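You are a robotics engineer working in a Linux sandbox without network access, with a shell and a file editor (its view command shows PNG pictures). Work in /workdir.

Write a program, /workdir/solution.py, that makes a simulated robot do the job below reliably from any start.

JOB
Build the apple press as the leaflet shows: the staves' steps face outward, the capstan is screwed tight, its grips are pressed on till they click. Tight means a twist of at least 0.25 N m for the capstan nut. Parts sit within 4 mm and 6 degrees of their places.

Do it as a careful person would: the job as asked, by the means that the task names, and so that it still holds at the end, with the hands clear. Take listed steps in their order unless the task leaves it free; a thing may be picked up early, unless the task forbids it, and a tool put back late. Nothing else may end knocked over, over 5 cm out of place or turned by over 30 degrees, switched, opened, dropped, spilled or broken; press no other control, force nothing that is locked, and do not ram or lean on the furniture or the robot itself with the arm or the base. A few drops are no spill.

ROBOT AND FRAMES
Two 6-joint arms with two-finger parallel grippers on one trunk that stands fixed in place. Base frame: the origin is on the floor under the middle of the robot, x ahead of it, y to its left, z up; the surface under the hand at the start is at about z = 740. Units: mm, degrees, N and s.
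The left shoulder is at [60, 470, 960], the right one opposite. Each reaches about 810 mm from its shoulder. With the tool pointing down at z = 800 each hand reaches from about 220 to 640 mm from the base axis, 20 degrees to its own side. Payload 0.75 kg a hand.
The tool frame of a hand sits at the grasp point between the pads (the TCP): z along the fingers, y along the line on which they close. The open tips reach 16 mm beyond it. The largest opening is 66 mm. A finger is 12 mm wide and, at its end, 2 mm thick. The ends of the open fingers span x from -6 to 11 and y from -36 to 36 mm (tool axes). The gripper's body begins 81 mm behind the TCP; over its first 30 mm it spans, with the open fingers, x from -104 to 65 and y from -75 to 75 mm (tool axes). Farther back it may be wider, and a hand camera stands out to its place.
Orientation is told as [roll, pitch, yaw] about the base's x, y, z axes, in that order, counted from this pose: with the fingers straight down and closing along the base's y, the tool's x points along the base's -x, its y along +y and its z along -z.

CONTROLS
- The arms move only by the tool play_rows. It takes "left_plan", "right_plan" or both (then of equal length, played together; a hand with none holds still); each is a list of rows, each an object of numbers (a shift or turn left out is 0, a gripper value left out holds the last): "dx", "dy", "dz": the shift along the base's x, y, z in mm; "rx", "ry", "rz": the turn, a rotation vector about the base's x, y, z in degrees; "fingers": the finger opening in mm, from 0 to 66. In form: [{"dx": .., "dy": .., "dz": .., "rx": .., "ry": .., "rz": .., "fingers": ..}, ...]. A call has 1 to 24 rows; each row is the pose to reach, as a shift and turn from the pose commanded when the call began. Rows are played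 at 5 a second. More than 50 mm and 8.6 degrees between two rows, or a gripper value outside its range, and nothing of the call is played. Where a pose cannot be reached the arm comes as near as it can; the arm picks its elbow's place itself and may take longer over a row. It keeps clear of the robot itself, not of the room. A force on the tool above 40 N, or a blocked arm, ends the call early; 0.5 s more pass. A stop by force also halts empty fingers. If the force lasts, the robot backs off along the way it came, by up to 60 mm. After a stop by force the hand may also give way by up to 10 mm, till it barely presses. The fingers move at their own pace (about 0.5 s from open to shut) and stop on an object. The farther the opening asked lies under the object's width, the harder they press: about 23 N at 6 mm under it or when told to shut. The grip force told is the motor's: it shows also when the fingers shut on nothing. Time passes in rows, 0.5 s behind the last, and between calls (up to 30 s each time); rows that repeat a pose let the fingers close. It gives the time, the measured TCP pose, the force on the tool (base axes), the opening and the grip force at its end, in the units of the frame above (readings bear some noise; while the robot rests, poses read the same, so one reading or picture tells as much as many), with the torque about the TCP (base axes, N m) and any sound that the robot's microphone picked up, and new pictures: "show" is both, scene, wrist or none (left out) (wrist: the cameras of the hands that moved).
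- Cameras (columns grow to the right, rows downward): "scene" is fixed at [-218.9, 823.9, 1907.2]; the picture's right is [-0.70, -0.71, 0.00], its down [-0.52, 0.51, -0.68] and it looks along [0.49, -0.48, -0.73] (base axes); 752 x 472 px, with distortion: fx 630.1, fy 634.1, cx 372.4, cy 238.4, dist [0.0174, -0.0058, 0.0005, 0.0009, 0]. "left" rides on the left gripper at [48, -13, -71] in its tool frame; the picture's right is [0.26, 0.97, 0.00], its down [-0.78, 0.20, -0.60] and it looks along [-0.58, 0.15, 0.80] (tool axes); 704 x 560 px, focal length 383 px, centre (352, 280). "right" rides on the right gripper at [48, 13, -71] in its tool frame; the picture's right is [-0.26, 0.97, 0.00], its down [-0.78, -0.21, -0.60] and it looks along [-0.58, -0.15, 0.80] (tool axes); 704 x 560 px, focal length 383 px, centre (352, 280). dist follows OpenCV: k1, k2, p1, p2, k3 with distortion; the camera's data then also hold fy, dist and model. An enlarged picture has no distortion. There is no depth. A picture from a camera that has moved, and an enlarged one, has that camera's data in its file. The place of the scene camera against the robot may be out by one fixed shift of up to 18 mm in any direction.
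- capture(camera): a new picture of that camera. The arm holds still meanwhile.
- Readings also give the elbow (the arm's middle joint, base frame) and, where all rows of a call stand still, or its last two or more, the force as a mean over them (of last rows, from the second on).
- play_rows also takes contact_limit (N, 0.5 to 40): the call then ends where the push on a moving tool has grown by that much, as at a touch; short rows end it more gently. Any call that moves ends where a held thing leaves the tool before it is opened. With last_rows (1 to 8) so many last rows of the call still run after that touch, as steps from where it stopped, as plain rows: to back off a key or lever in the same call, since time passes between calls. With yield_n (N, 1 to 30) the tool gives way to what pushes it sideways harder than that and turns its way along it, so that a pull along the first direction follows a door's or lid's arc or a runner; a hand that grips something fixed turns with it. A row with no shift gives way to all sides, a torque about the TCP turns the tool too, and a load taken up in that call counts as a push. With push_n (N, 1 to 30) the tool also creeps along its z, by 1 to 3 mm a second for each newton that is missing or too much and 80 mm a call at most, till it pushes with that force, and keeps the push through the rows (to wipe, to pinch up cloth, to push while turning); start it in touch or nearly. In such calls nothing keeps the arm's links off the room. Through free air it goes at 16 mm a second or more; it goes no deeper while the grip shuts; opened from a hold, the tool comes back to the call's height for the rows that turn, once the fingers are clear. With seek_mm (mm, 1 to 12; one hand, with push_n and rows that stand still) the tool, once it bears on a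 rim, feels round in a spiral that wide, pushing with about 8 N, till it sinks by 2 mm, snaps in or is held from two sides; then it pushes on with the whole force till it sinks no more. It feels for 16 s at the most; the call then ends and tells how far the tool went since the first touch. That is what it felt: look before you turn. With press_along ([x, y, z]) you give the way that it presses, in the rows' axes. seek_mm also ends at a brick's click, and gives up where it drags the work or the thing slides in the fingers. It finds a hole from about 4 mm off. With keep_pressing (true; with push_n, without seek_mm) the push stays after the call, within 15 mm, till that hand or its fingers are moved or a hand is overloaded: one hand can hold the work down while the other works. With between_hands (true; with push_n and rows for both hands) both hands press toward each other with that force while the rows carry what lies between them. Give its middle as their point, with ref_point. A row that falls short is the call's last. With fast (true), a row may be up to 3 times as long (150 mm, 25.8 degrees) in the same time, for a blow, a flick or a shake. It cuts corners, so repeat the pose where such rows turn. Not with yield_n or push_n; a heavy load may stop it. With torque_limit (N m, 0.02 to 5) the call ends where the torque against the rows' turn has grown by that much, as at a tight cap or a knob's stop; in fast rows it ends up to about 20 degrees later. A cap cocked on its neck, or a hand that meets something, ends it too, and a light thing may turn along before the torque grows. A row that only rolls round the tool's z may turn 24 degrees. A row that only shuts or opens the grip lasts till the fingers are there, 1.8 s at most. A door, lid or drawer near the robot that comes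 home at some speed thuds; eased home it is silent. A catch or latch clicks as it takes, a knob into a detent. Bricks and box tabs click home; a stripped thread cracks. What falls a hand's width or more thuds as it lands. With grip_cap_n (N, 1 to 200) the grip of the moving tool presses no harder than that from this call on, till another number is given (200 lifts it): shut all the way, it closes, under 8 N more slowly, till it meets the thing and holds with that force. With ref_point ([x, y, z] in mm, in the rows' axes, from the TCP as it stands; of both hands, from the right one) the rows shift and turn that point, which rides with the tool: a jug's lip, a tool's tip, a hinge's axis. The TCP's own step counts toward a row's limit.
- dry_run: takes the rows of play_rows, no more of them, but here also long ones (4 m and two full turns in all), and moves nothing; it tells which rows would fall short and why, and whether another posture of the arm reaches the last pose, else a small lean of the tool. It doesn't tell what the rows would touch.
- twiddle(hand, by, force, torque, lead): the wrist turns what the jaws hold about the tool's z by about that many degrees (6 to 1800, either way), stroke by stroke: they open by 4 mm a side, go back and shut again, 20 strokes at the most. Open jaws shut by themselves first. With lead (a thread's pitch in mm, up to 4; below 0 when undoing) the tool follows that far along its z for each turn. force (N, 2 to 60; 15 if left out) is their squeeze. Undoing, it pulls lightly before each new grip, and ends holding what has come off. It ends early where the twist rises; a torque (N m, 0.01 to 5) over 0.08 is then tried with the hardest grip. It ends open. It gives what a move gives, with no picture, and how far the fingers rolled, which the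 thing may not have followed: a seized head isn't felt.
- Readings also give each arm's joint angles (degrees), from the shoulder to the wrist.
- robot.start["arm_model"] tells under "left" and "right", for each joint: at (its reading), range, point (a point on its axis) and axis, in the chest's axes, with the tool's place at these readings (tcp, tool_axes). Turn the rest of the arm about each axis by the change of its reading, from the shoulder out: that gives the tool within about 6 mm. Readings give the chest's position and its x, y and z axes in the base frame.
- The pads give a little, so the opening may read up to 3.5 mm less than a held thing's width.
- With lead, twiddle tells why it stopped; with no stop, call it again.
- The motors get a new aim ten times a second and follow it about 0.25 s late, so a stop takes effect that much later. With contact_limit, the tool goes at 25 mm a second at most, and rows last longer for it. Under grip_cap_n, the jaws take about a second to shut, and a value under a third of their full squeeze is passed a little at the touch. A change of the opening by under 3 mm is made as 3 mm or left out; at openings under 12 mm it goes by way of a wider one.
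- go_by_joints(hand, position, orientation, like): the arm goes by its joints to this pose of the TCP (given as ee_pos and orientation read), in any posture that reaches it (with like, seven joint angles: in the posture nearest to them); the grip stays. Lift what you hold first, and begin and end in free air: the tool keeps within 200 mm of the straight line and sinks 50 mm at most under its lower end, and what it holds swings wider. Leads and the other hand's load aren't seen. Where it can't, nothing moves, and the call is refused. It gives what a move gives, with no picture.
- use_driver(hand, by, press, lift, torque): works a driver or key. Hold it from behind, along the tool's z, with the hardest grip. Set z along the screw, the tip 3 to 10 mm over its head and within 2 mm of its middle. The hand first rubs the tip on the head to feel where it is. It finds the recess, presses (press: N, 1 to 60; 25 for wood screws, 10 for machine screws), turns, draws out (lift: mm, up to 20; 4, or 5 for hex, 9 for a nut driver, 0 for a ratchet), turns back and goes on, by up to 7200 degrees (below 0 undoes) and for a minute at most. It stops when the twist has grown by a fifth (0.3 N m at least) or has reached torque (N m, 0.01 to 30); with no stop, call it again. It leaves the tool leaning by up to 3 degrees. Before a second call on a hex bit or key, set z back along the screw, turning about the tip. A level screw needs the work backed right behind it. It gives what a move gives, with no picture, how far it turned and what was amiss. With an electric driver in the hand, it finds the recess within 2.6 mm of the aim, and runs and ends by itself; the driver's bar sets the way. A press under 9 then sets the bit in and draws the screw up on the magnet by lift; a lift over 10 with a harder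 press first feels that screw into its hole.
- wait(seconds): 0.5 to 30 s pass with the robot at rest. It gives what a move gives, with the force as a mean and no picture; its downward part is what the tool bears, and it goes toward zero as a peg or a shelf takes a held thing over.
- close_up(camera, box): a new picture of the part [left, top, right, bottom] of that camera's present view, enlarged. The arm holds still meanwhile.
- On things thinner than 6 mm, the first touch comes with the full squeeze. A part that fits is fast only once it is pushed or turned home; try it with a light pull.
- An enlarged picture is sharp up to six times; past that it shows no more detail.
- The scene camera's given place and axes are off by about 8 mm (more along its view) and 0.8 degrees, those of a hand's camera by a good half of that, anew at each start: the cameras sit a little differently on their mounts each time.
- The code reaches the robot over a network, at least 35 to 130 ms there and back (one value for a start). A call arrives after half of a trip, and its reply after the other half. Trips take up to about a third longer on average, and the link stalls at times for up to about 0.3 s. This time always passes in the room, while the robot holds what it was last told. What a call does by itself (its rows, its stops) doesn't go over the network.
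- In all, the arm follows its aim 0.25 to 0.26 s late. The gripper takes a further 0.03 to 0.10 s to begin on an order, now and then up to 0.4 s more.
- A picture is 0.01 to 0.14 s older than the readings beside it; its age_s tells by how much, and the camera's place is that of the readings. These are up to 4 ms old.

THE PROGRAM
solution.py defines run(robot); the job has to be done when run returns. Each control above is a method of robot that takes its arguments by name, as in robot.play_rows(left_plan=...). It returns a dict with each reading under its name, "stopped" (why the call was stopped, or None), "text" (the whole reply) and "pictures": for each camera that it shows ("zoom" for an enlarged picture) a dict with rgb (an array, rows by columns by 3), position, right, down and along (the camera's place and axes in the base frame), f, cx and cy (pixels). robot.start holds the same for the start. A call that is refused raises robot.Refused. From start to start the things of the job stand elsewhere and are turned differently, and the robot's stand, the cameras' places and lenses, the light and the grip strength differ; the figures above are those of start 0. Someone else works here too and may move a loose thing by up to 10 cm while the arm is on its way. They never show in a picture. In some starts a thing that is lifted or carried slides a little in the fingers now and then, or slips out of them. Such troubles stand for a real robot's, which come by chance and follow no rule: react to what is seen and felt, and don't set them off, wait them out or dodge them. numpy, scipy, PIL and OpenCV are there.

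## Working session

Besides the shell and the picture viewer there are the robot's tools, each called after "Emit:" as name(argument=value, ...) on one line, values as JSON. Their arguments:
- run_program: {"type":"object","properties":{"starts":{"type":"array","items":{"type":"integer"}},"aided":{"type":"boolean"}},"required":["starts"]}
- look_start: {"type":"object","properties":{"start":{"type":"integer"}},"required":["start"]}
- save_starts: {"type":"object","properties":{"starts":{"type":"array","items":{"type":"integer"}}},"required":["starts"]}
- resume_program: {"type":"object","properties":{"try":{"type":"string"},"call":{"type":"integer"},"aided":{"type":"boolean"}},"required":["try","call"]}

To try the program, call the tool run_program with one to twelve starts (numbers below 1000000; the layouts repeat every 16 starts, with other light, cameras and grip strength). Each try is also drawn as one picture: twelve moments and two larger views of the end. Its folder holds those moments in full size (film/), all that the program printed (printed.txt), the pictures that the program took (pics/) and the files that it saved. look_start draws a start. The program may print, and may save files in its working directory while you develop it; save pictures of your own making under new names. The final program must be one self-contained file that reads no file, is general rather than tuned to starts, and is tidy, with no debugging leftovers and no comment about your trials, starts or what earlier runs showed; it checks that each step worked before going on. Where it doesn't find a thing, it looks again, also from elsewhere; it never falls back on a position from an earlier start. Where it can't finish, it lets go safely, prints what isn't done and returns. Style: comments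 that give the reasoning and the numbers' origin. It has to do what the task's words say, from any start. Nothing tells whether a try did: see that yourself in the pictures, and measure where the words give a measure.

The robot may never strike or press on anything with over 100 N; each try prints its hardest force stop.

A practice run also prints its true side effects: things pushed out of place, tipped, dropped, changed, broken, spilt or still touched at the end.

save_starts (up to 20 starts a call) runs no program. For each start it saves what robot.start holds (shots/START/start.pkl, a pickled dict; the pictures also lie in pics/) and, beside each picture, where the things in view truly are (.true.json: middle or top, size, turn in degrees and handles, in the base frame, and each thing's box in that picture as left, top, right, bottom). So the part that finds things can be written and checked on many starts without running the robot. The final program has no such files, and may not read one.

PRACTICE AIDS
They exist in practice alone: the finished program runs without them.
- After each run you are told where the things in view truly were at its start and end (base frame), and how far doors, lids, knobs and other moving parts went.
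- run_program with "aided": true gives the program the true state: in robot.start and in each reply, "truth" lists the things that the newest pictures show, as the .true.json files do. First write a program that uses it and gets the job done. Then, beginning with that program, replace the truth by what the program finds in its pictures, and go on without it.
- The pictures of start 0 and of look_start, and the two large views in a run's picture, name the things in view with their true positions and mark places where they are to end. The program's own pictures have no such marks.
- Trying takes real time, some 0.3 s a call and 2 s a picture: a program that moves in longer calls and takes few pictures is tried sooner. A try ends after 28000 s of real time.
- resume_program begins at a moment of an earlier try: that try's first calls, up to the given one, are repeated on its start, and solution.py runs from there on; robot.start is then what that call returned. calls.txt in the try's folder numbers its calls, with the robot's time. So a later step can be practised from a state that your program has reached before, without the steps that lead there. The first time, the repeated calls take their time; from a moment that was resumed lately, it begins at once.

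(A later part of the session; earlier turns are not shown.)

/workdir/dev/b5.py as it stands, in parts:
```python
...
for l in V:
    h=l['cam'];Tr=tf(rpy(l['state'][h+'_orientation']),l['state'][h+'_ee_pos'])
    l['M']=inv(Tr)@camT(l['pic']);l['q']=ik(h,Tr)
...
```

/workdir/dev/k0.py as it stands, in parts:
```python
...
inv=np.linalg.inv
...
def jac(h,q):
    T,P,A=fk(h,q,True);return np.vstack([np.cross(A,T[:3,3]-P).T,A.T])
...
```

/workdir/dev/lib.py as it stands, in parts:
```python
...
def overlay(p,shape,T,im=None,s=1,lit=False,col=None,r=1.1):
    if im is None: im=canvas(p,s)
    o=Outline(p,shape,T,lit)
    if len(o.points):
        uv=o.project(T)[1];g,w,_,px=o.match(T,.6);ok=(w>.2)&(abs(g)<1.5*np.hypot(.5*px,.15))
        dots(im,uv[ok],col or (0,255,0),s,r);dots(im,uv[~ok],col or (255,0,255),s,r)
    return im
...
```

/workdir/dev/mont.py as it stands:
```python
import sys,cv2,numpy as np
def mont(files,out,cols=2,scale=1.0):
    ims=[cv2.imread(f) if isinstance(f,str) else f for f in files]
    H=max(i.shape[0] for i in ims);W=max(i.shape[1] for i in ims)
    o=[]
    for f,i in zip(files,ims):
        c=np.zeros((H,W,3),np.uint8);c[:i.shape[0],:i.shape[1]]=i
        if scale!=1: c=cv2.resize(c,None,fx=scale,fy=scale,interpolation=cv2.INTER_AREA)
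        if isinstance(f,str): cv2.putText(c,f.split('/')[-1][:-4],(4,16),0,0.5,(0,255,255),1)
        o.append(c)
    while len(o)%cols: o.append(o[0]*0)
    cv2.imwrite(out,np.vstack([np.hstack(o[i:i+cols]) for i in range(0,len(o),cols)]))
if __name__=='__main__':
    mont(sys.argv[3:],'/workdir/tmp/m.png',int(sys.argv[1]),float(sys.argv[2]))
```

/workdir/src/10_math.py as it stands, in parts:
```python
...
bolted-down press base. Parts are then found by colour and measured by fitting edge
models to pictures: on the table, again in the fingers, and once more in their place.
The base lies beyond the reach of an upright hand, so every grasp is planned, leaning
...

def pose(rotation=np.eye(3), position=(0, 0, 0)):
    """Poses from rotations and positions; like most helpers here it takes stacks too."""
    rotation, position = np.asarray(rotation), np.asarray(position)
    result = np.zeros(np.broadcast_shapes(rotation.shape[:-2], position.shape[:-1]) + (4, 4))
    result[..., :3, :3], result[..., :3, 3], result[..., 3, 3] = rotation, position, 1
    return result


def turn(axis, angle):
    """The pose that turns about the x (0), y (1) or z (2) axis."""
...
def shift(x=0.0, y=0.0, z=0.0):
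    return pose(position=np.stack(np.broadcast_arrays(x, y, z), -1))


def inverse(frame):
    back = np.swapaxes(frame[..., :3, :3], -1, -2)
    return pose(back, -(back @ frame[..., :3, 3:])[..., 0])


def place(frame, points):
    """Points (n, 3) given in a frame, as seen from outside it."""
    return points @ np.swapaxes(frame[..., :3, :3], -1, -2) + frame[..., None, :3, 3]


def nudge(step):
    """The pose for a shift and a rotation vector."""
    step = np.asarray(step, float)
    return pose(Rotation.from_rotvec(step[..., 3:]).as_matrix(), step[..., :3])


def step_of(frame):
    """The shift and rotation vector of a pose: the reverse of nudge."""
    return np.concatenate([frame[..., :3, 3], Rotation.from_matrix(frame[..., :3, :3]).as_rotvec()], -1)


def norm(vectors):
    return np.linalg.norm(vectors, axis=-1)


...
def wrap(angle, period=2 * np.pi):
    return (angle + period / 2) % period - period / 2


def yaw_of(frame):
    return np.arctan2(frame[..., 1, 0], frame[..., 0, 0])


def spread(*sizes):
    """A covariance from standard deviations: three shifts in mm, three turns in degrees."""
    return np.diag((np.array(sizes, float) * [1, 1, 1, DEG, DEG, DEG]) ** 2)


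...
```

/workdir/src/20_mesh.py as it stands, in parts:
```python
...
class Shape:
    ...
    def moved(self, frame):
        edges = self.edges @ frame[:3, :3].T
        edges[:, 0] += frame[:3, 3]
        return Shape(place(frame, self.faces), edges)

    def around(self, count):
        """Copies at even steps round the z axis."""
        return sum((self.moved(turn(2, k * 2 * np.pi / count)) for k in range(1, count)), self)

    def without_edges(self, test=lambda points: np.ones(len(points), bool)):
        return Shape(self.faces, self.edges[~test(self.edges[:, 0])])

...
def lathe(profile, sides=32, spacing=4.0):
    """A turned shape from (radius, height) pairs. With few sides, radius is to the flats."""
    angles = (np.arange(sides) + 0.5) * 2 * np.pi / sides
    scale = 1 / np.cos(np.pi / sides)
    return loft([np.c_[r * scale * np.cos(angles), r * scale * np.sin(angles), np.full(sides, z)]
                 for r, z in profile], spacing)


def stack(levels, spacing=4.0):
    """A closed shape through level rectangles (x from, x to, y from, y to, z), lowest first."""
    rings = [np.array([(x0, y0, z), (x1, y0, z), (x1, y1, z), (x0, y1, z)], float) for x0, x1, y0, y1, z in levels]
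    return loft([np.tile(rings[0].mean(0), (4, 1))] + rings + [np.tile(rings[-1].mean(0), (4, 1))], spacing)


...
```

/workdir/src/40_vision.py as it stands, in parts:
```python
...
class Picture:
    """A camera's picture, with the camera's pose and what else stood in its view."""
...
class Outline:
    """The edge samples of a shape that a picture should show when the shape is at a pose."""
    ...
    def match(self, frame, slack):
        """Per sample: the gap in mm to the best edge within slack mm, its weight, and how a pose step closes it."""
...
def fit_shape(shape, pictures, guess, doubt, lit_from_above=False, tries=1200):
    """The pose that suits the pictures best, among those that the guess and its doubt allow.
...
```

```bash
cd /workdir; cat > src/30_models.py <<'EOF'


# ---------------------------------------------------------------- the things of the job
# Sizes were measured by laying these shapes over enlarged pictures. Each part's origin
# is the middle of its underside as it sits in the finished press.

def disc(radius, height, bore, bevel=1.0, floor=0.0):
    """Profile of a ring with bevelled outer edges."""
    return [(bore, floor), (radius - bevel, floor), (radius, floor + bevel), (radius, height - bevel),
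            (radius - bevel, height), (bore, height), (bore, floor)]


def base_shape(rim=98.6, rim_z=18.0, lip=91.6, top=20.0, a3=77.0, a4=73.6, a5=58.4, a6=55.8, spindle=6.9, tip=132.0):
    """The press base, from the floor of its bowl: a rim, two eight-sided walls with the slots between, the spindle."""
    def in_corner(points):
        bearing = wrap(np.arctan2(points[:, 1], points[:, 0]), 45 * DEG)
        return (abs(np.sin(bearing)) * norm(points[:, :2]) > 17) & (abs(norm(points[:, :2]) - 69) < 9)

    bowl = lathe([(0, -6), (rim, -6), (rim, rim_z - 1), (rim - 1, rim_z), (lip, rim_z), (lip, 0), (0, 0)], 64, 12)
    outer = lathe([(a3, 0), (a3, top), (a4, top), (71.8, top - 2), (71.8, 0)], 8, 7)
    inner = lathe([(60, 0), (60, top - 2), (a5, top), (a6, top), (a6, 0)], 8, 7)
    rod = lathe([(spindle, 0), (spindle, tip - 5), (4.8, tip), (0, tip)], 32, 7)
    return (bowl + outer + inner).without_edges(lambda p: in_corner(p) | (p[:, 2] < 16)) + rod


def strainer_shape(radius=53.0, plate=2.0, hub=14.0, height=14.0, bore=7.6, bevel=1.0):
    return lathe([(bore, 0), (radius, 0), (radius, plate), (hub, plate), (hub, height - bevel), (hub - bevel, height),
                  (bore, height), (bore, 0)])


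def board_shape(radius=53.0, plate=16.0, hub=20.0, height=28.0, bore=7.6, bevel=1.0):
    return lathe(disc(radius, plate, bore, bevel)[:5] + [(hub, plate)] + disc(hub, height, bore, bevel)[3:])


def ring_shape(radius=26.0, height=26.0, bore=7.6, bevel=1.0):
    return lathe(disc(radius, height, bore, bevel))


def stave_shape(half=5.5, width=20.0, step=87.0, neck=2.0, eaves=100.0, ridge=-1.75, height=105.0):
    """A stave; its step faces along x."""
    return stack([(-half, half, -width, width, 0), (-half, half, -width, width, step), (-half, neck, -width, width, step),
                  (-half, neck, -width, width, eaves), (ridge, ridge, -width, width, height)], 3.0)


def hoop_shape(outer=72.5, inner=68.5, height=16.0):
    return lathe([(inner, 0), (outer, 0), (outer, height), (inner, height), (inner, 0)], 8)


def nut_shape(hub=14.5, height=24.0, bore=7.2, length=73.0, half=9.0, low=4.0, high=13.0, arm=63.0, pin=4.0, top=34.0):
    """The capstan nut; its bar lies along x."""
    peg = lathe([(pin, high), (pin, top - 0.8), (pin - 0.8, top), (0, top)], 24, 2.0).moved(shift(arm))
    bar = box(10, length, -half, half, low, high).without_edges(lambda p: p[:, 0] < hub + 1)
    return lathe(disc(hub, height, bore, 0.5)) + (bar + peg).around(2)


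def grip_shape(radius=13.0, shoulder=32.0, cap=7.0, height=40.0, bore=4.2, bevel=0.8):
    return lathe([(bore, 0), (radius - bevel, 0), (radius, bevel), (radius, shoulder), (cap, height), (0, height)],
                 32, 2.0) + lathe([(0, 20), (bore, 20), (bore, 0), (bore + 0.4, 0)], 24)
EOF
cat > src/50_kin.py <<'EOF'


# ---------------------------------------------------------------- arm geometry

TOOL_DOWN = np.diag([-1.0, 1, -1, 1])


class Geometry:
    """One arm: waist, shoulder, elbow, then a ball wrist of roll, pitch and spin."""

    ELBOW_SET = np.arctan2(60, 300)  # the upper arm runs 300 mm up and 60 mm forward

    def __init__(self, start, hand):
        model = start["arm_model"][hand]
        points = np.array(model["point"])
        self.shoulder = np.round(start["chest position"]) + points[1]
        self.upper, self.fore = np.hypot(300, 60), round(norm(points[5] - points[3]))
        self.hand = norm(points[5] - model["tcp"])
        self.low, self.high = np.delete(model["range"], 2, 0).T * DEG
        self.mount = inverse(read_tool(start, hand)) @ read_camera(start["pictures"][hand])

    def links(self, joints):
        """Frames at the shoulder, elbow and wrist (before and after its pitch), and the tool's."""
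        waist, lift, bend, roll, pitch, spin = np.moveaxis(np.asarray(joints), -1, 0)
        shoulder = shift(*self.shoulder) @ turn(2, waist) @ turn(1, lift + self.ELBOW_SET)
        elbow = shoulder @ shift(z=self.upper) @ turn(1, bend - self.ELBOW_SET)
        wrist = elbow @ shift(z=self.fore) @ turn(2, roll)
        palm = wrist @ turn(1, pitch)
        return shoulder, elbow, wrist, palm, palm @ turn(2, spin) @ shift(z=self.hand)

    def tool(self, joints):
        return self.links(joints)[-1]

    def joints(self, tool):
        """Elbow up and wrist bent forward. Out of reach, the elbow comes out straight."""
        x, y, z = np.moveaxis(tool[..., :3, 3] - tool[..., :3, 2] * self.hand - self.shoulder, -1, 0)
        cosine = (x * x + y * y + z * z - self.upper ** 2 - self.fore ** 2) / (2 * self.upper * self.fore)
        bend, waist = np.arccos(np.clip(cosine, -1, 1)), np.arctan2(y, x)
        lift = np.arctan2(np.hypot(x, y), z) - np.arctan2(self.fore * np.sin(bend), self.upper + self.fore * np.cos(bend))
        rest = inverse(turn(2, waist) @ turn(1, lift + bend)) @ tool
        return np.stack([waist, lift - self.ELBOW_SET, bend + self.ELBOW_SET, np.arctan2(rest[..., 1, 2], rest[..., 0, 2]),
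                         np.arccos(np.clip(rest[..., 2, 2], -1, 1)), np.arctan2(rest[..., 2, 1], -rest[..., 2, 0])], -1)

    def jacobian(self, joints):
        shoulder, elbow, wrist, palm, tool = self.links(joints)
        axes = np.array([UP, shoulder[:3, 1], elbow[:3, 1], wrist[:3, 2], palm[:3, 1], tool[:3, 2]])
        points = np.array([link[:3, 3] for link in (shoulder, shoulder, elbow, wrist, wrist, wrist)])
        return np.r_[np.cross(axes, tool[:3, 3] - points).T, axes.T]


def read_tool(reply, hand):
    rotation = Rotation.from_euler("xyz", reply[hand + "_orientation"], degrees=True).as_matrix()
    return pose(rotation, reply[hand + "_ee_pos"]) @ TOOL_DOWN


def read_camera(data):
    rotation = Rotation.from_matrix(np.c_[data["right"], data["down"], data["along"]])
    return pose(rotation.as_matrix(), data["position"])


class Calibration:
    """Where the arms, their cameras and the press base truly are.

    Each joint reads wrong by a constant of a few degrees, and each camera sits a few
    millimetres off its stated place. Views of the base from many postures give both.
    """

    def __init__(self, geometry, base_guess):
        self.geometry, self.views = geometry, []
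        # Per hand six joint offsets and the camera's shift and turn; then the base's place and yaw.
        self.guess = np.r_[np.zeros(24), base_guess, 0]
        self.doubt = np.r_[np.tile([2.2 * DEG] * 6 + [3.0] * 3 + [0.5 * DEG] * 3, 2), 25, 25, 3, 8 * DEG]
        self.values, self.covariance = self.guess.copy(), np.diag(self.doubt ** 2)

    def offsets(self, hand, values=None):
        return (self.values if values is None else values)[12 * HANDS.index(hand):][:6]

    def mount(self, hand, values=None):
        return self.geometry[hand].mount @ nudge((self.values if values is None else values)[12 * HANDS.index(hand):][6:12])

    def base(self, values=None):
        values = self.values if values is None else values
        return shift(*values[24:27]) @ turn(2, values[27])

    def read_joints(self, hand, data):
        """The joint readings at which a picture was taken."""
        return self.geometry[hand].joints(read_camera(data) @ inverse(self.geometry[hand].mount))

    def camera(self, hand, readings, values=None):
        return self.geometry[hand].tool(readings + self.offsets(hand, values)) @ self.mount(hand, values)

    def base_doubt(self, hand, readings):
        """How far the base may seem to lie from its place in a picture, as a covariance."""
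        def seen(values):
            return inverse(self.camera(hand, readings, values)) @ self.base(values)

        slopes = np.array([step_of(inverse(seen(self.values)) @ seen(self.values + 1e-4 * row)) / 1e-4
                           for row in np.eye(28)])
        return slopes.T @ self.covariance @ slopes + spread(0.4, 0.4, 0.4, 0.1, 0.1, 0.1)

    def add(self, hand, readings, base_in_camera, covariance):
        whiten = np.linalg.inv(np.linalg.cholesky(covariance + spread(0.15, 0.15, 0.15, 0.04, 0.04, 0.04)))
        self.views.append((hand, readings, base_in_camera, whiten))
        self.solve()

    def misfits(self, values):
        """Per view, how far the base seems off its place, in standard deviations."""
        result = np.zeros((len(self.views), 6))
        for hand in HANDS:
            own = [k for k, view in enumerate(self.views) if view[0] == hand]
            if own:
                readings, seen, whiten = (np.array([self.views[k][item] for k in own]) for item in (1, 2, 3))
                steps = step_of(inverse(self.camera(hand, readings, values) @ seen) @ self.base(values))
                result[own] = (whiten @ steps[..., None])[..., 0]
        return result

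    def solve(self):
        solution = least_squares(lambda values: np.r_[self.misfits(values).ravel(), (values - self.guess) / self.doubt],
                                 self.values, x_scale=self.doubt, method="lm")
        self.values, self.covariance = solution.x, np.linalg.inv(solution.jac.T @ solution.jac)
EOF
cat > dev/c1.py <<'EOF'
from lib import *
st=pickle.load(open('shots/1/start.pkl','rb'))
G={h:Geometry(st,h) for h in HANDS}
for h in HANDS: print(G[h].mount.round(4).tolist(),G[h].hand,G[h].shoulder)
log,_=pickle.load(open('runs/008_start1/log.pkl','rb'))
V=[l for l in log if l['tag']=='base']
print(len(V),[l['tag'] for l in log][:12])
B=base_shape();print(len(B.faces),len(B.edges))
def finger():
    return stack([(-27,27,-2,26,-66),(-27,27,-1,26,-50),(-7,12,-1,4,17)])
F=finger()
cal=Calibration(G,[490,40,790])
ims=[]
for l in V:
    h=l['cam'];q=cal.read_joints(h,l['pic']);C=cal.camera(h,q);tool=C@inverse(cal.mount(h));g=l['state'][h+'_finger_gap']/2
    p=Picture(l['pic'],C,[(F,tool@shift(y=g)),(F,tool@turn(2,np.pi)@shift(x=-5,y=g))])
    d=cal.base_doubt(h,q);t=time.time()
    f=fit_shape(B,[p],cal.base(),d,True,tries=3000 if np.trace(d[:3,:3])>50 else 1000)
    t=time.time()-t
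    s=step_of(inverse(cal.base())@f.frame)
    print(h,np.sqrt(np.diag(d))/[1,1,1,DEG,DEG,DEG],s/[1,1,1,DEG,DEG,DEG],'%d/%d %.2f %.1fs'%(f.found,f.count,f.share,t),(np.sqrt(np.diag(f.covariance))/[1,1,1,DEG,DEG,DEG]))
    ims.append(overlay(p,B,f.frame,lit=True))
    if f.share>.5: cal.add(h,q,inverse(C)@f.frame,f.covariance)
u=np.r_[np.tile([DEG]*6+[1]*3+[DEG]*3,2),1,1,1,DEG]
print((cal.values/u).round(2));print((np.sqrt(np.diag(cal.covariance))/u).round(2));print(norm(cal.misfits(cal.values)))
mont(ims[:6],'tmp/m.png',3,.9)
pickle.dump((cal.values,cal.views),open('tmp/cal1.pkl','wb'))
EOF
python3 dev/c1.py
```

```text
[[0.2562, -0.7754, -0.5772, 48.4239], [0.9666, 0.2066, 0.1515, -12.2775], [0.0018, -0.5968, 0.8024, -71.39], [0.0, 0.0, 0.0, 1.0]] 199.81363817317376 [ 60. 470. 960.]
[[-0.256, -0.7763, -0.576, 48.399], [0.9667, -0.2049, -0.1535, 12.971], [0.0012, -0.5962, 0.8029, -70.3315], [0.0, 0.0, 0.0, 1.0]] 199.7090133168756 [  60. -470.  960.]
52 ['base', 'base', 'base', 'base', 'base', 'basez', 'base', 'base', 'base', 'base', 'base', 'basez']
544 1232
left [31.86 38.22 28.36  3.65  2.2   8.7 ] [-10.34   2.88   1.3    0.73   0.27  -2.45] 232/327 0.71 0.6s [0.43 0.16 0.21 0.11 0.12 0.48]
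left [13.43 10.52  5.7   1.05  1.79  1.48] [11.99  0.51  4.23 -0.63 -1.51  0.58] 180/257 0.70 0.4s [0.31 0.27 0.64 0.27 0.3  0.4 ]
left [1.21 0.54 0.94 0.26 0.22 0.33] [ 1.25  0.35  1.14 -0.24 -0.17  0.05] 213/274 0.78 0.1s [0.18 0.12 0.17 0.12 0.11 0.23]
left [1.44 1.37 1.16 0.21 0.21 0.29] [ 0.64  0.92 -0.02  0.05  0.07  0.07] 195/261 0.75 0.1s [0.2  0.2  0.28 0.11 0.15 0.22]
left [0.72 0.73 0.99 0.13 0.15 0.18] [-0.71  0.33 -0.98  0.01 -0.02 -0.02] 209/285 0.73 0.1s [0.11 0.12 0.3  0.12 0.13 0.17]
left [0.45 0.43 0.43 0.12 0.12 0.15] [-0.13 -0.04  0.04  0.02 -0.01  0.01] 202/262 0.77 0.1s [0.19 0.11 0.22 0.1  0.11 0.14]
left [0.45 0.43 0.45 0.12 0.14 0.14] [ 0.4   0.18  0.18 -0.   -0.02  0.01] 208/279 0.75 0.1s [0.19 0.22 0.21 0.1  0.1  0.13]
left [0.47 0.52 0.44 0.13 0.17 0.14] [-0.27 -0.47  0.28  0.    0.01  0.02] 208/305 0.68 0.1s [0.12 0.26 0.23 0.1  0.12 0.13]
left [0.44 0.49 0.43 0.12 0.15 0.13] [-0.09 -0.02  0.02 -0.01 -0.04  0.01] 194/307 0.63 0.1s [0.15 0.29 0.22 0.09 0.12 0.12]
left [0.43 0.43 0.43 0.12 0.13 0.12] [ 0.19 -0.23  0.63 -0.   -0.05 -0.  ] 191/284 0.67 0.1s [0.13 0.3  0.17 0.09 0.09 0.12]
left [0.41 0.42 0.42 0.11 0.11 0.11] [ 0.06 -0.07 -0.08 -0.01  0.01  0.  ] 202/280 0.72 0.1s [0.12 0.13 0.26 0.11 0.1  0.11]
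left [0.41 0.41 0.41 0.11 0.11 0.11] [-0.05  0.12 -0.06 -0.01  0.    0.  ] 193/255 0.76 0.1s [0.15 0.17 0.23 0.09 0.1  0.11]
left [0.41 0.41 0.42 0.11 0.11 0.11] [-0.07  0.12 -0.03 -0.01 -0.    0.  ] 193/266 0.73 0.1s [0.09 0.12 0.22 0.1  0.1  0.11]
left [0.41 0.41 0.41 0.11 0.11 0.11] [-0.09  0.01  0.   -0.01  0.01  0.  ] 185/245 0.76 0.1s [0.12 0.19 0.22 0.09 0.1  0.11]
left [0.41 0.41 0.41 0.11 0.11 0.11] [0.19 0.08 0.05 0.   0.01 0.  ] 187/237 0.79 0.1s [0.15 0.15 0.25 0.1  0.1  0.1 ]
left [0.44 0.42 0.42 0.12 0.11 0.11] [ 0.28 -0.11  0.05  0.02  0.01 -0.  ] 202/293 0.69 0.1s [0.15 0.1  0.25 0.11 0.1  0.11]
left [0.42 0.41 0.41 0.11 0.11 0.11] [-0.11  0.15 -0.1   0.01 -0.    0.  ] 201/278 0.73 0.1s [0.2  0.12 0.25 0.1  0.1  0.11]
left [0.41 0.41 0.41 0.1  0.11 0.11] [-0.08  0.07 -0.01 -0.01  0.    0.  ] 203/285 0.71 0.1s [0.1  0.12 0.26 0.1  0.1  0.1 ]
left [0.47 0.42 0.43 0.11 0.11 0.11] [-0.04  0.05 -0.04  0.   -0.03  0.  ] 182/252 0.72 0.1s [0.27 0.2  0.2  0.1  0.08 0.11]
left [0.42 0.42 0.42 0.11 0.11 0.11] [ 0.03 -0.2   0.03  0.01  0.   -0.  ] 193/280 0.69 0.1s [0.12 0.11 0.25 0.11 0.1  0.1 ]
left [0.41 0.41 0.41 0.11 0.1  0.1 ] [0.18 0.07 0.03 0.01 0.01 0.01] 190/262 0.73 0.1s [0.13 0.1  0.26 0.1  0.1  0.1 ]
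left [0.41 0.41 0.41 0.1  0.11 0.1 ] [-0.   -0.16  0.1  -0.    0.    0.  ] 187/266 0.70 0.1s [0.09 0.1  0.23 0.1  0.1  0.1 ]
left [0.4  0.41 0.41 0.1  0.1  0.1 ] [-0.15 -0.17  0.09  0.01 -0.01  0.  ] 188/248 0.76 0.1s [0.16 0.11 0.24 0.1  0.09 0.1 ]
left [0.41 0.41 0.41 0.11 0.11 0.11] [ 0.26  0.4  -0.07 -0.01  0.01  0.  ] 172/245 0.71 0.1s [0.19 0.17 0.25 0.09 0.09 0.1 ]
left [0.41 0.41 0.41 0.1  0.11 0.11] [ 0.02 -0.25  0.21  0.02  0.01 -0.  ] 211/290 0.73 0.1s [0.16 0.25 0.19 0.08 0.09 0.1 ]
left [0.41 0.4  0.41 0.1  0.1  0.1 ] [ 0.09  0.02  0.06  0.01 -0.    0.  ] 221/295 0.75 0.1s [0.21 0.12 0.21 0.09 0.09 0.1 ]
right [25.29 28.54 30.27  3.75  2.26  3.63] [ 6.84  8.77  4.92 -5.27 -3.55  5.75] 184/273 0.68 0.6s [0.3  0.13 0.18 0.11 0.16 0.34]
right [3.55 3.65 2.37 0.45 0.44 0.4 ] [ 1.76  3.35  1.86  0.37 -0.09  0.22] 179/259 0.69 0.2s [0.43 0.19 0.46 0.21 0.14 0.27]
right [4.83 3.01 3.11 0.79 0.68 0.38] [-3.09  0.8  -0.21  0.02  0.13  0.17] 163/243 0.67 0.2s [0.16 0.22 0.41 0.17 0.23 0.18]
right [0.74 0.71 0.59 0.16 0.38 0.26] [-0.15 -0.62 -0.77 -0.07 -0.36 -0.19] 163/255 0.64 0.1s [0.14 0.33 0.26 0.13 0.15 0.19]
right [0.49 0.47 0.54 0.13 0.15 0.21] [ 0.07  0.06  0.02 -0.   -0.01 -0.02] 161/243 0.67 0.1s [0.34 0.18 0.25 0.1  0.1  0.17]
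right [0.48 0.59 0.46 0.13 0.17 0.14] [ 0.18  0.01  0.02  0.03 -0.03 -0.02] 170/268 0.64 0.1s [0.13 0.24 0.27 0.11 0.14 0.13]
right [0.46 0.49 0.47 0.11 0.13 0.12] [-0.22  0.09 -0.17 -0.01  0.01  0.01] 166/254 0.66 0.1s [0.2  0.3  0.24 0.09 0.11 0.12]
right [0.43 0.45 0.43 0.11 0.12 0.12] [-0.09 -0.3  -0.12  0.02 -0.01 -0.  ] 185/277 0.67 0.1s [0.11 0.17 0.28 0.11 0.11 0.11]
right [0.42 0.42 0.42 0.11 0.12 0.11] [ 0.16 -0.35 -0.22  0.03 -0.01 -0.01] 157/229 0.69 0.1s [0.12 0.16 0.27 0.11 0.11 0.11]
right [0.41 0.42 0.42 0.11 0.12 0.11] [ 0.03 -0.18 -0.17  0.02 -0.02 -0.01] 152/227 0.67 0.1s [0.12 0.2  0.23 0.1  0.1  0.11]
right [0.42 0.41 0.41 0.11 0.11 0.11] [-0.08  0.15 -0.06  0.01 -0.01 -0.  ] 144/205 0.71 0.1s [0.26 0.19 0.25 0.09 0.1  0.11]
right [0.42 0.43 0.42 0.11 0.11 0.11] [ 0.08  0.21  0.27  0.03 -0.03  0.  ] 198/318 0.62 0.1s [0.12 0.25 0.17 0.08 0.09 0.11]
right [0.42 0.42 0.42 0.11 0.11 0.11] [-0.04  0.22  0.28  0.03  0.    0.  ] 152/232 0.66 0.1s [0.13 0.26 0.28 0.09 0.1  0.11]
right [0.48 0.42 0.45 0.11 0.11 0.11] [ 0.51  0.12  0.78 -0.03 -0.   -0.03] 114/171 0.67 0.1s [0.35 0.28 0.22 0.1  0.1  0.11]
right [0.42 0.41 0.41 0.11 0.11 0.11] [ 0.23  0.01  0.12 -0.    0.01  0.  ] 161/245 0.66 0.1s [0.19 0.12 0.29 0.1  0.1  0.1 ]
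right [0.42 0.41 0.41 0.11 0.11 0.11] [-0.01 -0.03  0.11  0.05 -0.01  0.  ] 149/252 0.59 0.1s [0.12 0.21 0.29 0.09 0.1  0.1 ]
right [0.41 0.42 0.41 0.1  0.11 0.11] [-0.31  0.09  0.2   0.06 -0.03  0.  ] 155/232 0.67 0.1s [0.12 0.3  0.2  0.07 0.09 0.1 ]
right [0.41 0.41 0.41 0.1  0.1  0.1 ] [-0.12 -0.   -0.06  0.02 -0.01 -0.  ] 157/209 0.75 0.1s [0.15 0.2  0.28 0.09 0.1  0.1 ]
right [0.41 0.41 0.41 0.1  0.1  0.1 ] [0.27 0.2  0.27 0.01 0.01 0.  ] 159/227 0.70 0.1s [0.2  0.13 0.24 0.09 0.1  0.1 ]
right [0.41 0.41 0.41 0.1  0.11 0.1 ] [ 0.22  0.01  0.17  0.01  0.   -0.  ] 170/250 0.68 0.1s [0.12 0.14 0.27 0.1  0.1  0.1 ]
right [0.4  0.41 0.41 0.1  0.1  0.1 ] [-0.11 -0.19 -0.04  0.03 -0.    0.  ] 150/208 0.72 0.1s [0.11 0.15 0.27 0.1  0.1  0.1 ]
right [0.41 0.41 0.41 0.1  0.1  0.1 ] [-0.04  0.14 -0.13  0.01 -0.   -0.  ] 136/176 0.77 0.1s [0.22 0.15 0.31 0.1  0.1  0.1 ]
right [0.41 0.41 0.41 0.1  0.11 0.1 ] [-0.02  0.09 -0.   -0.01 -0.01  0.  ] 146/242 0.60 0.1s [0.15 0.33 0.2  0.08 0.09 0.1 ]
right [0.41 0.41 0.41 0.1  0.11 0.1 ] [-0.06  0.03 -0.13 -0.   -0.    0.  ] 158/246 0.64 0.1s [0.14 0.27 0.25 0.09 0.09 0.1 ]
right [0.41 0.41 0.41 0.1  0.1  0.1 ] [-0.04 -0.22 -0.29  0.   -0.02  0.  ] 166/235 0.71 0.1s [0.17 0.17 0.2  0.08 0.09 0.1 ]
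right [0.4  0.41 0.41 0.1  0.1  0.1 ] [-0.01 -0.14 -0.16  0.01 -0.    0.  ] 143/197 0.73 0.1s [0.17 0.19 0.28 0.1  0.09 0.1 ]
[  0.53  -0.05  -0.01   0.4    1.45  -2.35  -2.46  -3.52  -2.47   0.06   0.02  -0.06  -1.03  -0.15  -0.05   3.99  -1.15   4.05  -2.1    2.99  -0.74  -0.31  -0.01   0.32 485.03  55.25 791.53   0.45]
[0.02 0.04 0.03 0.01 0.02 0.48 0.48 0.18 0.18 0.03 0.29 0.39 0.02 0.04 0.04 0.01 0.02 0.48 0.43 0.18 0.2  0.03 0.29 0.39 0.19 0.18 0.31 0.04]
[2.1  1.49 0.81 0.73 0.75 1.19 2.01 0.58 0.71 2.83 0.46 0.82 1.13 1.12 0.94 0.96 0.85 0.9  0.9  1.26 0.7  0.51 0.94 1.86 1.71 0.64 1.21 1.39 1.82 1.11 1.9  1.38 1.38 0.88 1.21 1.64 1.56 0.88 1.12
 2.22 0.89 0.61 1.78 0.7  2.33 1.4  1.17 0.76 0.43 0.49 1.8  1.01]
```

View /workdir/tmp/m.png

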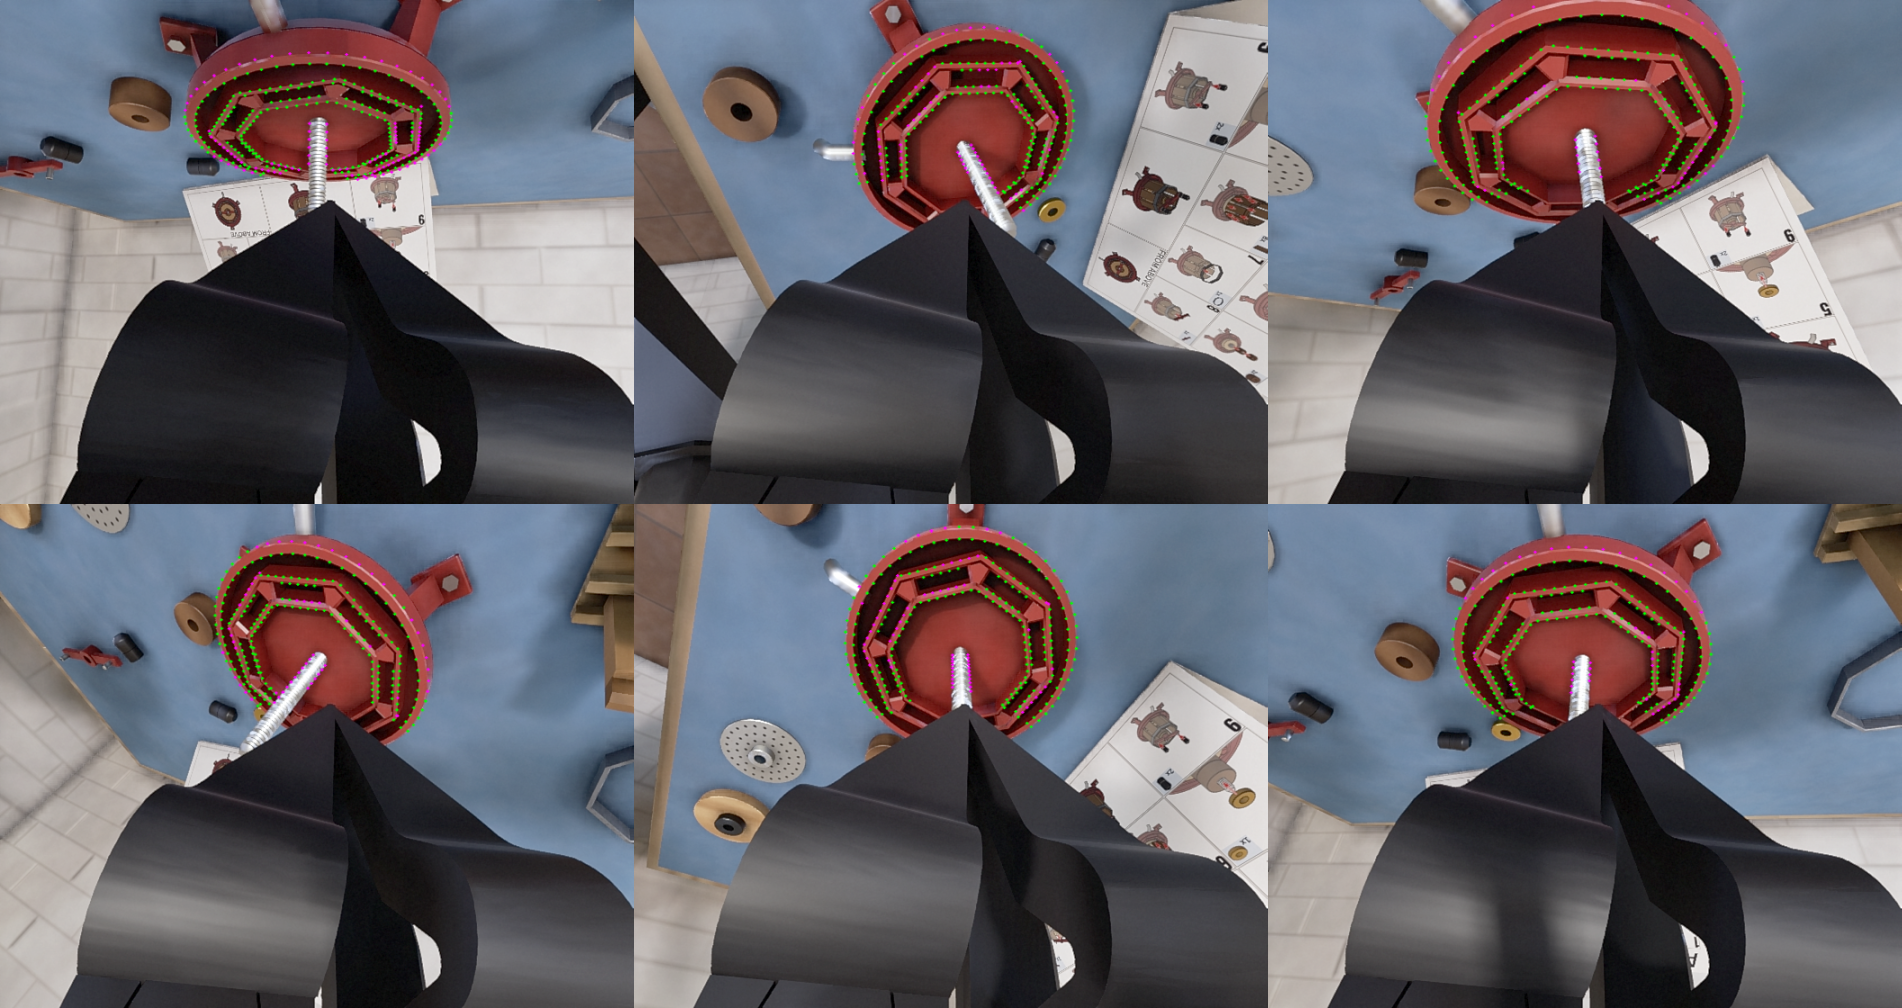

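```bash
cd /workdir; python3 - <<'EOF'
import re
s=open('src/50_kin.py').read()
s=s.replace('''        self.mount = inverse(read_tool(start, hand)) @ read_camera(start["pictures"][hand])
''','''        # The camera's stated place: 50 mm off the tool's axis, 14.8 degrees round it, tipped in by 36.6.
        self.mount = (turn(2, (-14.8 if hand == "left" else 14.8) * DEG) @ shift(50, 0, -71)
                      @ turn(1, -36.6 * DEG) @ turn(2, 90 * DEG))
''').replace('[0.5 * DEG] * 3','[0.3 * DEG] * 3')
open('src/50_kin.py','w').write(s)
EOF
python3 dev/c1.py | (head -2; tail -4 | head -2)
cat > dev/meas.py <<'EOF'
from lib import *
import inspect,json
st=pickle.load(open('shots/1/start.pkl','rb'))
G={h:Geometry(st,h) for h in HANDS}
cal=Calibration(G,[490,40,790]);cal.values,cal.views=pickle.load(open('tmp/cal1.pkl','rb'))
F=stack([(-27,27,-2,26,-66),(-27,27,-1,26,-50),(-7,12,-1,4,17)])
def pic(l):
    h=l['cam'];q=cal.read_joints(h,l['pic']);C=cal.camera(h,q);tool=C@inverse(cal.mount(h));g=l['state'][h+'_finger_gap']/2
    return Picture(l['pic'],C,[(F,tool@shift(y=g)),(F,tool@turn(2,np.pi)@shift(x=-5,y=g))])
def measure(fn,base,free,insts,slacks=(2,1.5,1,.7,.5,.4),lit=False,doubt=spread(3,3,3,.2,.2,3),cam=.25):
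    """insts: list of (pose,[pictures]); every picture gets own small pose freedom"""
    d={k:v.default for k,v in inspect.signature(fn).parameters.items()};d.update(base)
    T0=[fit_shape(fn(**d),ps,T,doubt,lit).frame for T,ps in insts]
    Ts=[[T]*len(ps) for T,(_,ps) in zip(T0,insts)];n=len(free);x0=np.array([d[k] for k in free])
    for sl in slacks:
        S=fn(**d);dS=[]
        for k in free:
            for e in(1e-4,-1e-4):
                S2=fn(**{**d,k:d[k]+e})
                if len(S2.edges)==len(S.edges): dS.append((S2.edges[:,0]-S.edges[:,0])/e);break
            else: dS.append(0*S.edges[:,0])
        N=n+6*len(insts)+6*sum(len(p) for _,p in insts);H=np.zeros((N,N));b=np.zeros(N);o=n+6*len(insts)
        H[:n,:n]=np.eye(n)*.05;b[:n]=.05*(x0-[d[k] for k in free])
        for i,(T,ps) in enumerate(insts):
            a=slice(n+6*i,n+6*i+6);P=np.linalg.inv(doubt);H[a,a]+=P;b[a]-=P@step_of(inverse(T)@T0[i])
            for j,p in enumerate(ps):
                c=slice(o,o+6);o+=6;P=np.linalg.inv(spread(cam,cam,cam,.05,.05,.05));H[c,c]+=P;b[c]-=P@step_of(inverse(T0[i])@Ts[i][j])
                O=Outline(p,S,Ts[i][j],lit)
                if not len(O.points): continue
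                g,w,pull,px=O.match(Ts[i][j],sl)
                idx=[np.argmin(norm(S.edges[:,0]-q)) for q in O.points]
                J=np.zeros((len(g),N));J[:,a]=pull;J[:,c]=pull
                for k in range(n): J[:,k]=dot(pull[:,:3],dS[k][idx])
                nz=np.hypot(.5*px,.08);W=w/(1+(g/np.maximum(nz,sl/3))**2)**2/nz**2/2
                H+=(J.T*W)@J;b+=(J.T*W)@g
        x=np.linalg.solve(H,b);sd=np.sqrt(np.diag(np.linalg.inv(H)))[:n];o=n+6*len(insts)
        for k,v in zip(free,x): d[k]+=v
        for i in range(len(insts)):
            T0[i]=T0[i]@nudge(x[n+6*i:n+6*i+6])
            for j in range(len(Ts[i])): Ts[i][j]=Ts[i][j]@nudge(x[n+6*i:n+6*i+6]+x[o:o+6]);o+=6
    print(fn.__name__,' '.join('%s=%.2f(%.2f)'%(k,d[k],s) for k,s in zip(free,sd)),[(T[:3,3].round(1).tolist(),round(float(yaw_of(T)/DEG),1)) for T in T0])
    S=fn(**d)
    return [overlay(p,S,Ts[i][j],lit=lit,r=1.3) for i,(T,ps) in enumerate(insts) for j,p in enumerate(ps)]
L=pickle.load(open('runs/005_start1/log.pkl','rb'))
P=lambda *i:[pic(L[k]) for k in i]
def at(x,y,z=740,yaw=0): return shift(x,y,z)@turn(2,yaw*DEG)
if __name__=='__main__':
    ims=[]
    ims+=measure(strainer_shape,{},'radius plate hub height bore bevel'.split(),[(at(353,-217),P(1,3))])
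    ims+=measure(board_shape,{},'radius plate hub height bore bevel'.split(),[(at(347,-362),P(5,7))])
    ims+=measure(ring_shape,{},'radius height bore bevel'.split(),[(at(489,-124),P(9,11))])
    ims+=measure(ring_shape,dict(radius=19,height=9),'radius height bore bevel'.split(),[(at(634,-80),P(13,15))])
    ims+=measure(nut_shape,{},'hub height bore length half low high arm pin top'.split(),[(at(590,-417,740,-87),P(17,19))])
    ims+=measure(grip_shape,{},'radius shoulder cap height'.split(),[(at(553,-298,753,17)@turn(1,-90*DEG)@shift(z=-20),P(21,23))],doubt=spread(3,3,3,8,1,.1))
    mont(ims,'tmp/m.png',4,.7)
EOF
python3 dev/meas.py
```

```text
[[0.2554, -0.7762, -0.5764, 48.3412], [0.9668, 0.2051, 0.1523, -12.7723], [0.0, -0.5962, 0.8028, -71.0], [0.0, 0.0, 0.0, 1.0]] 199.81363817317376 [ 60. 470. 960.]
[[-0.2554, -0.7762, -0.5764, 48.3412], [0.9668, -0.2051, -0.1523, 12.7723], [0.0, -0.5962, 0.8028, -71.0], [0.0, 0.0, 0.0, 1.0]] 199.7090133168756 [  60. -470.  960.]
strainer_shape radius=52.93(0.10) plate=0.57(0.19) hub=14.21(0.07) height=12.42(0.20) bore=7.49(0.03) bevel=0.13(0.34) [([355.9, -212.2, 741.9], 1.9)]
board_shape radius=53.09(0.10) plate=14.78(0.12) hub=19.84(0.05) height=27.27(0.14) bore=7.60(0.04) bevel=0.10(0.04) [([350.6, -358.2, 740.8], 2.3)]
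ring_shape radius=26.00(0.06) height=26.13(0.09) bore=7.61(0.03) bevel=0.81(0.03) [([491.2, -118.4, 740.5], 3.9)]
ring_shape radius=18.78(0.06) height=8.83(0.07) bore=7.49(0.03) bevel=0.82(0.03) [([632.1, -74.4, 743.4], -1.1)]
nut_shape hub=14.72(0.06) height=22.04(0.14) bore=7.44(0.06) length=73.23(0.28) half=8.92(0.04) low=3.00(0.37) high=11.17(0.16) arm=62.12(0.17) pin=3.63(0.05) top=32.54(0.24) [([594.6, -411.7, 740.2], -86.2)]
grip_shape radius=12.66(0.05) shoulder=32.82(0.14) cap=6.89(0.04) height=39.90(0.11) [([575.0, -287.2, 752.3], 16.7)]
```

View /workdir/tmp/m.png

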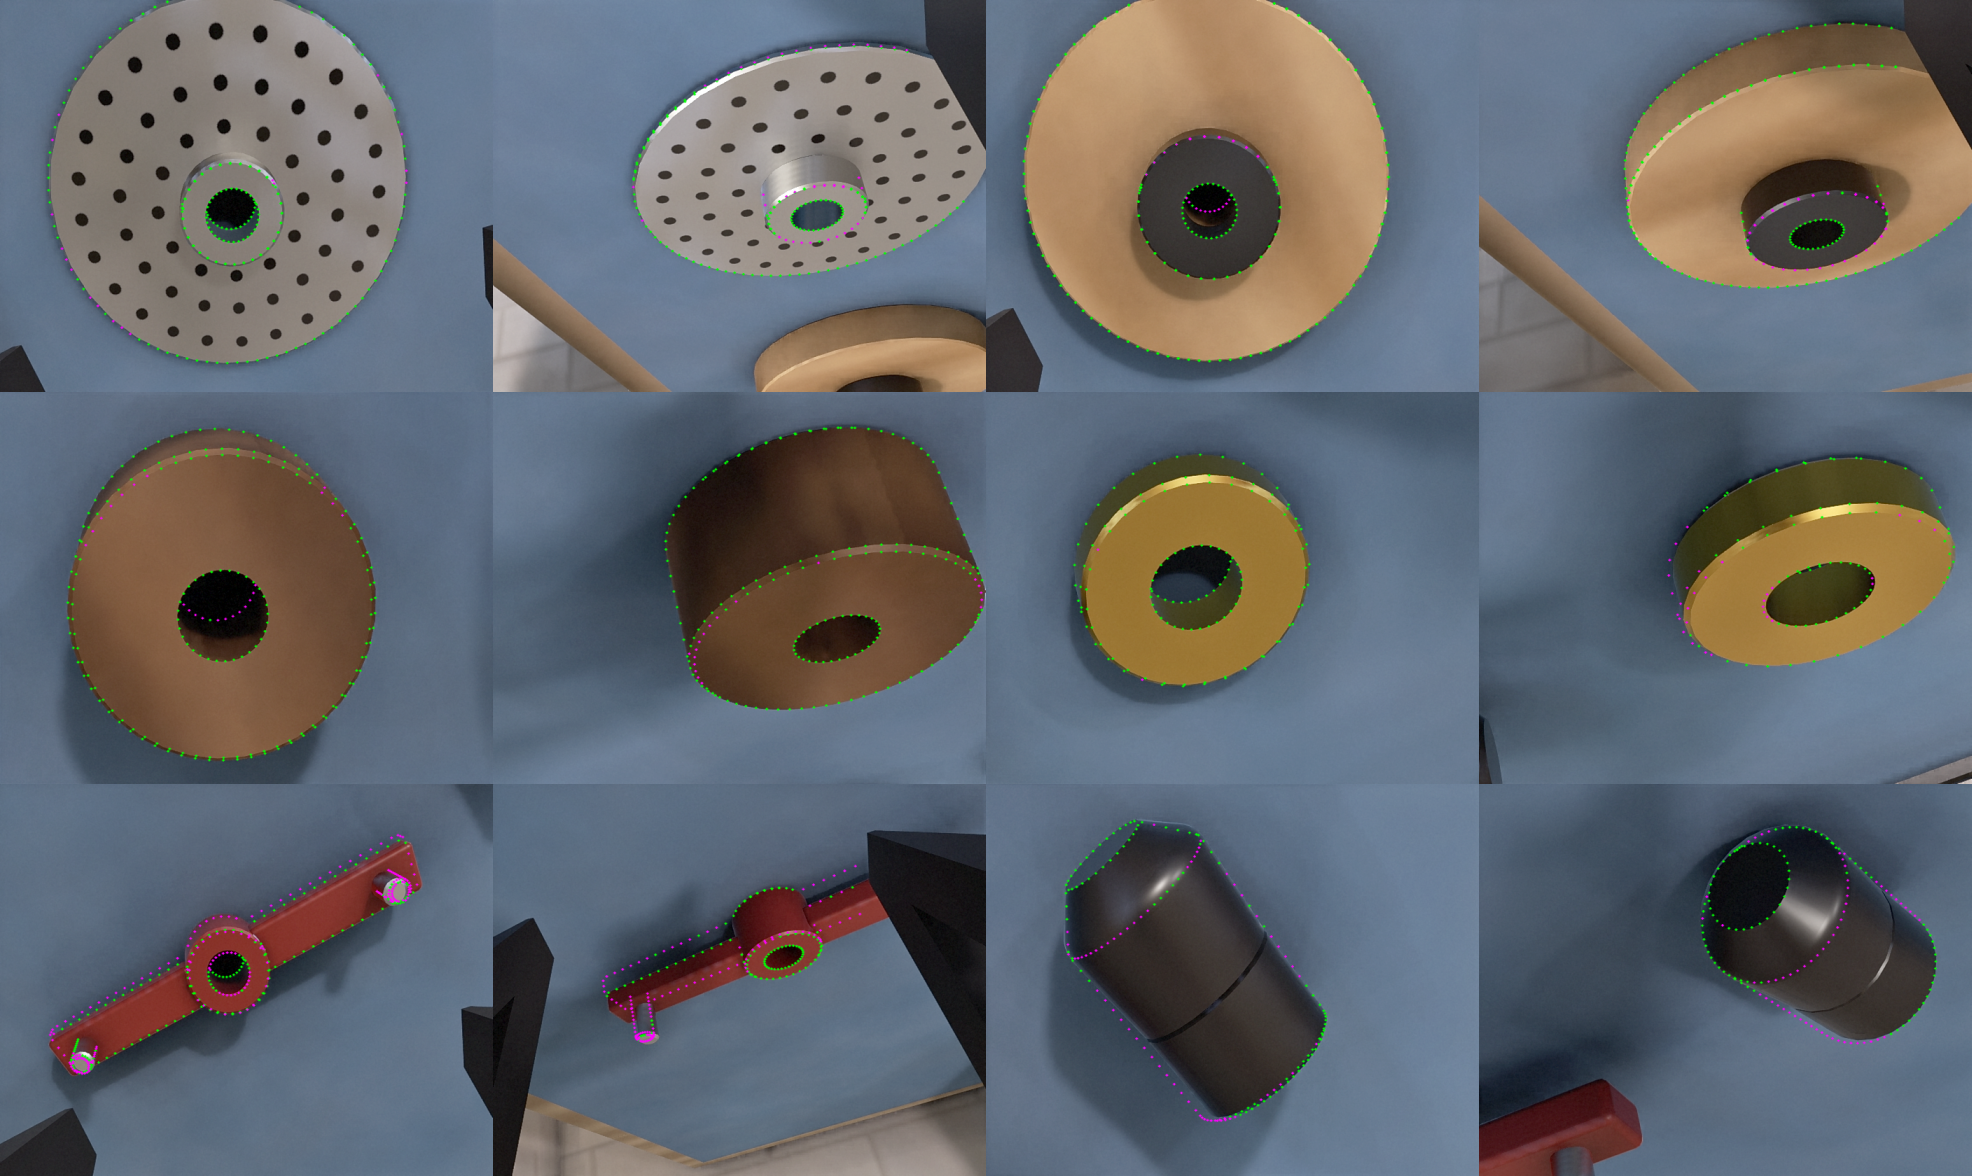

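```bash
cd /workdir; python3 - <<'EOF'
s=open('src/30_models.py').read()
s=s.replace("bevel=1.0, floor","bevel=0.8, floor").replace("bore=7.6, bevel=1.0","bore=7.6, bevel=0.8")
s=s.replace("height=24.0, bore=7.2, length=73.0, half=9.0, low=4.0, high=13.0, arm=63.0, pin=4.0, top=34.0","height=22.0, bore=7.4, length=73.0, half=9.0, low=10.0, high=18.0, arm=62.5, pin=4.0, top=34.0")
s=s.replace('''def grip_shape(radius=13.0, shoulder=32.0, cap=7.0, height=40.0, bore=4.2, bevel=0.8):
    return lathe([(bore, 0), (radius - bevel, 0), (radius, bevel), (radius, shoulder), (cap, height), (0, height)],
                 32, 2.0)''','''def grip_shape(foot=11.5, radius=13.0, belly=26.0, neck=12.4, shoulder=33.0, cap=7.0, height=40.0, bore=4.2):
    return lathe([(bore, 0), (foot, 0), (radius, belly), (neck, shoulder), (cap, height), (0, height)],
                 32, 2.0)''')
open('src/30_models.py','w').write(s)
EOF
cat > dev/meas2.py <<'EOF'
from meas import *
W=cal.base();W[2,3]=0;W=W@shift(-485,-50,0.4)
at0=at
def at(*a): return W@at0(*a)
db=spread(1,1,.3,.1,.1,2)
ims=[]
ims+=measure(strainer_shape,dict(plate=3),'radius plate hub height bore bevel'.split(),[(at(353,-217),P(1,3))],(1,.7,.5,.4),doubt=db)
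ims+=measure(board_shape,{},'radius plate hub height bore bevel'.split(),[(at(347,-362),P(5,7))],(1,.7,.5,.4),doubt=db)
ims+=measure(ring_shape,dict(radius=19,height=9),'radius height bore bevel'.split(),[(at(634,-80),P(13,15))],(1,.7,.5,.4),doubt=db)
ims+=measure(nut_shape,{},'hub height bore length half low high arm pin top'.split(),[(at(590,-417,740,-87),P(17,19))],doubt=db)
ims+=measure(grip_shape,{},'foot radius belly neck shoulder cap height'.split(),[(at(553,-298,752,17)@turn(1,-92*DEG)@shift(z=-20),P(21,23))],doubt=spread(1,1,1,3,1,.1))
ims+=measure(hoop_shape,{},'outer inner height'.split(),[(at(591,371,740,53),P(28,29))],doubt=db)
mont(ims,'tmp/m.png',4,.7)
EOF
python3 dev/meas2.py
```

```text
strainer_shape radius=53.07(0.08) plate=1.99(0.18) hub=14.22(0.04) height=13.81(0.18) bore=7.52(0.03) bevel=0.00(0.05) [([355.9, -212.2, 740.5], 1.9)]
board_shape radius=53.03(0.08) plate=16.20(0.09) hub=19.97(0.04) height=28.11(0.10) bore=7.59(0.03) bevel=0.85(0.03) [([350.6, -358.1, 740.3], 2.3)]
ring_shape radius=19.06(0.04) height=8.93(0.09) bore=7.59(0.03) bevel=0.84(0.04) [([633.9, -75.3, 740.4], 0.2)]
nut_shape hub=14.84(0.05) height=21.87(0.12) bore=7.46(0.04) length=73.02(0.14) half=8.27(0.06) low=9.80(0.13) high=17.62(0.12) arm=61.51(0.13) pin=3.71(0.05) top=33.93(0.19) [([594.2, -411.7, 740.5], -86.0)]
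grip_shape foot=11.71(0.07) radius=12.12(0.08) belly=28.05(1.10) neck=12.77(0.05) shoulder=32.89(0.12) cap=6.96(0.04) height=39.86(0.11) [([574.8, -286.5, 752.7], 17.3)]
hoop_shape outer=73.44(0.12) inner=68.88(0.11) height=13.97(0.13) [([588.6, 378.1, 740.4], 53.9)]
```

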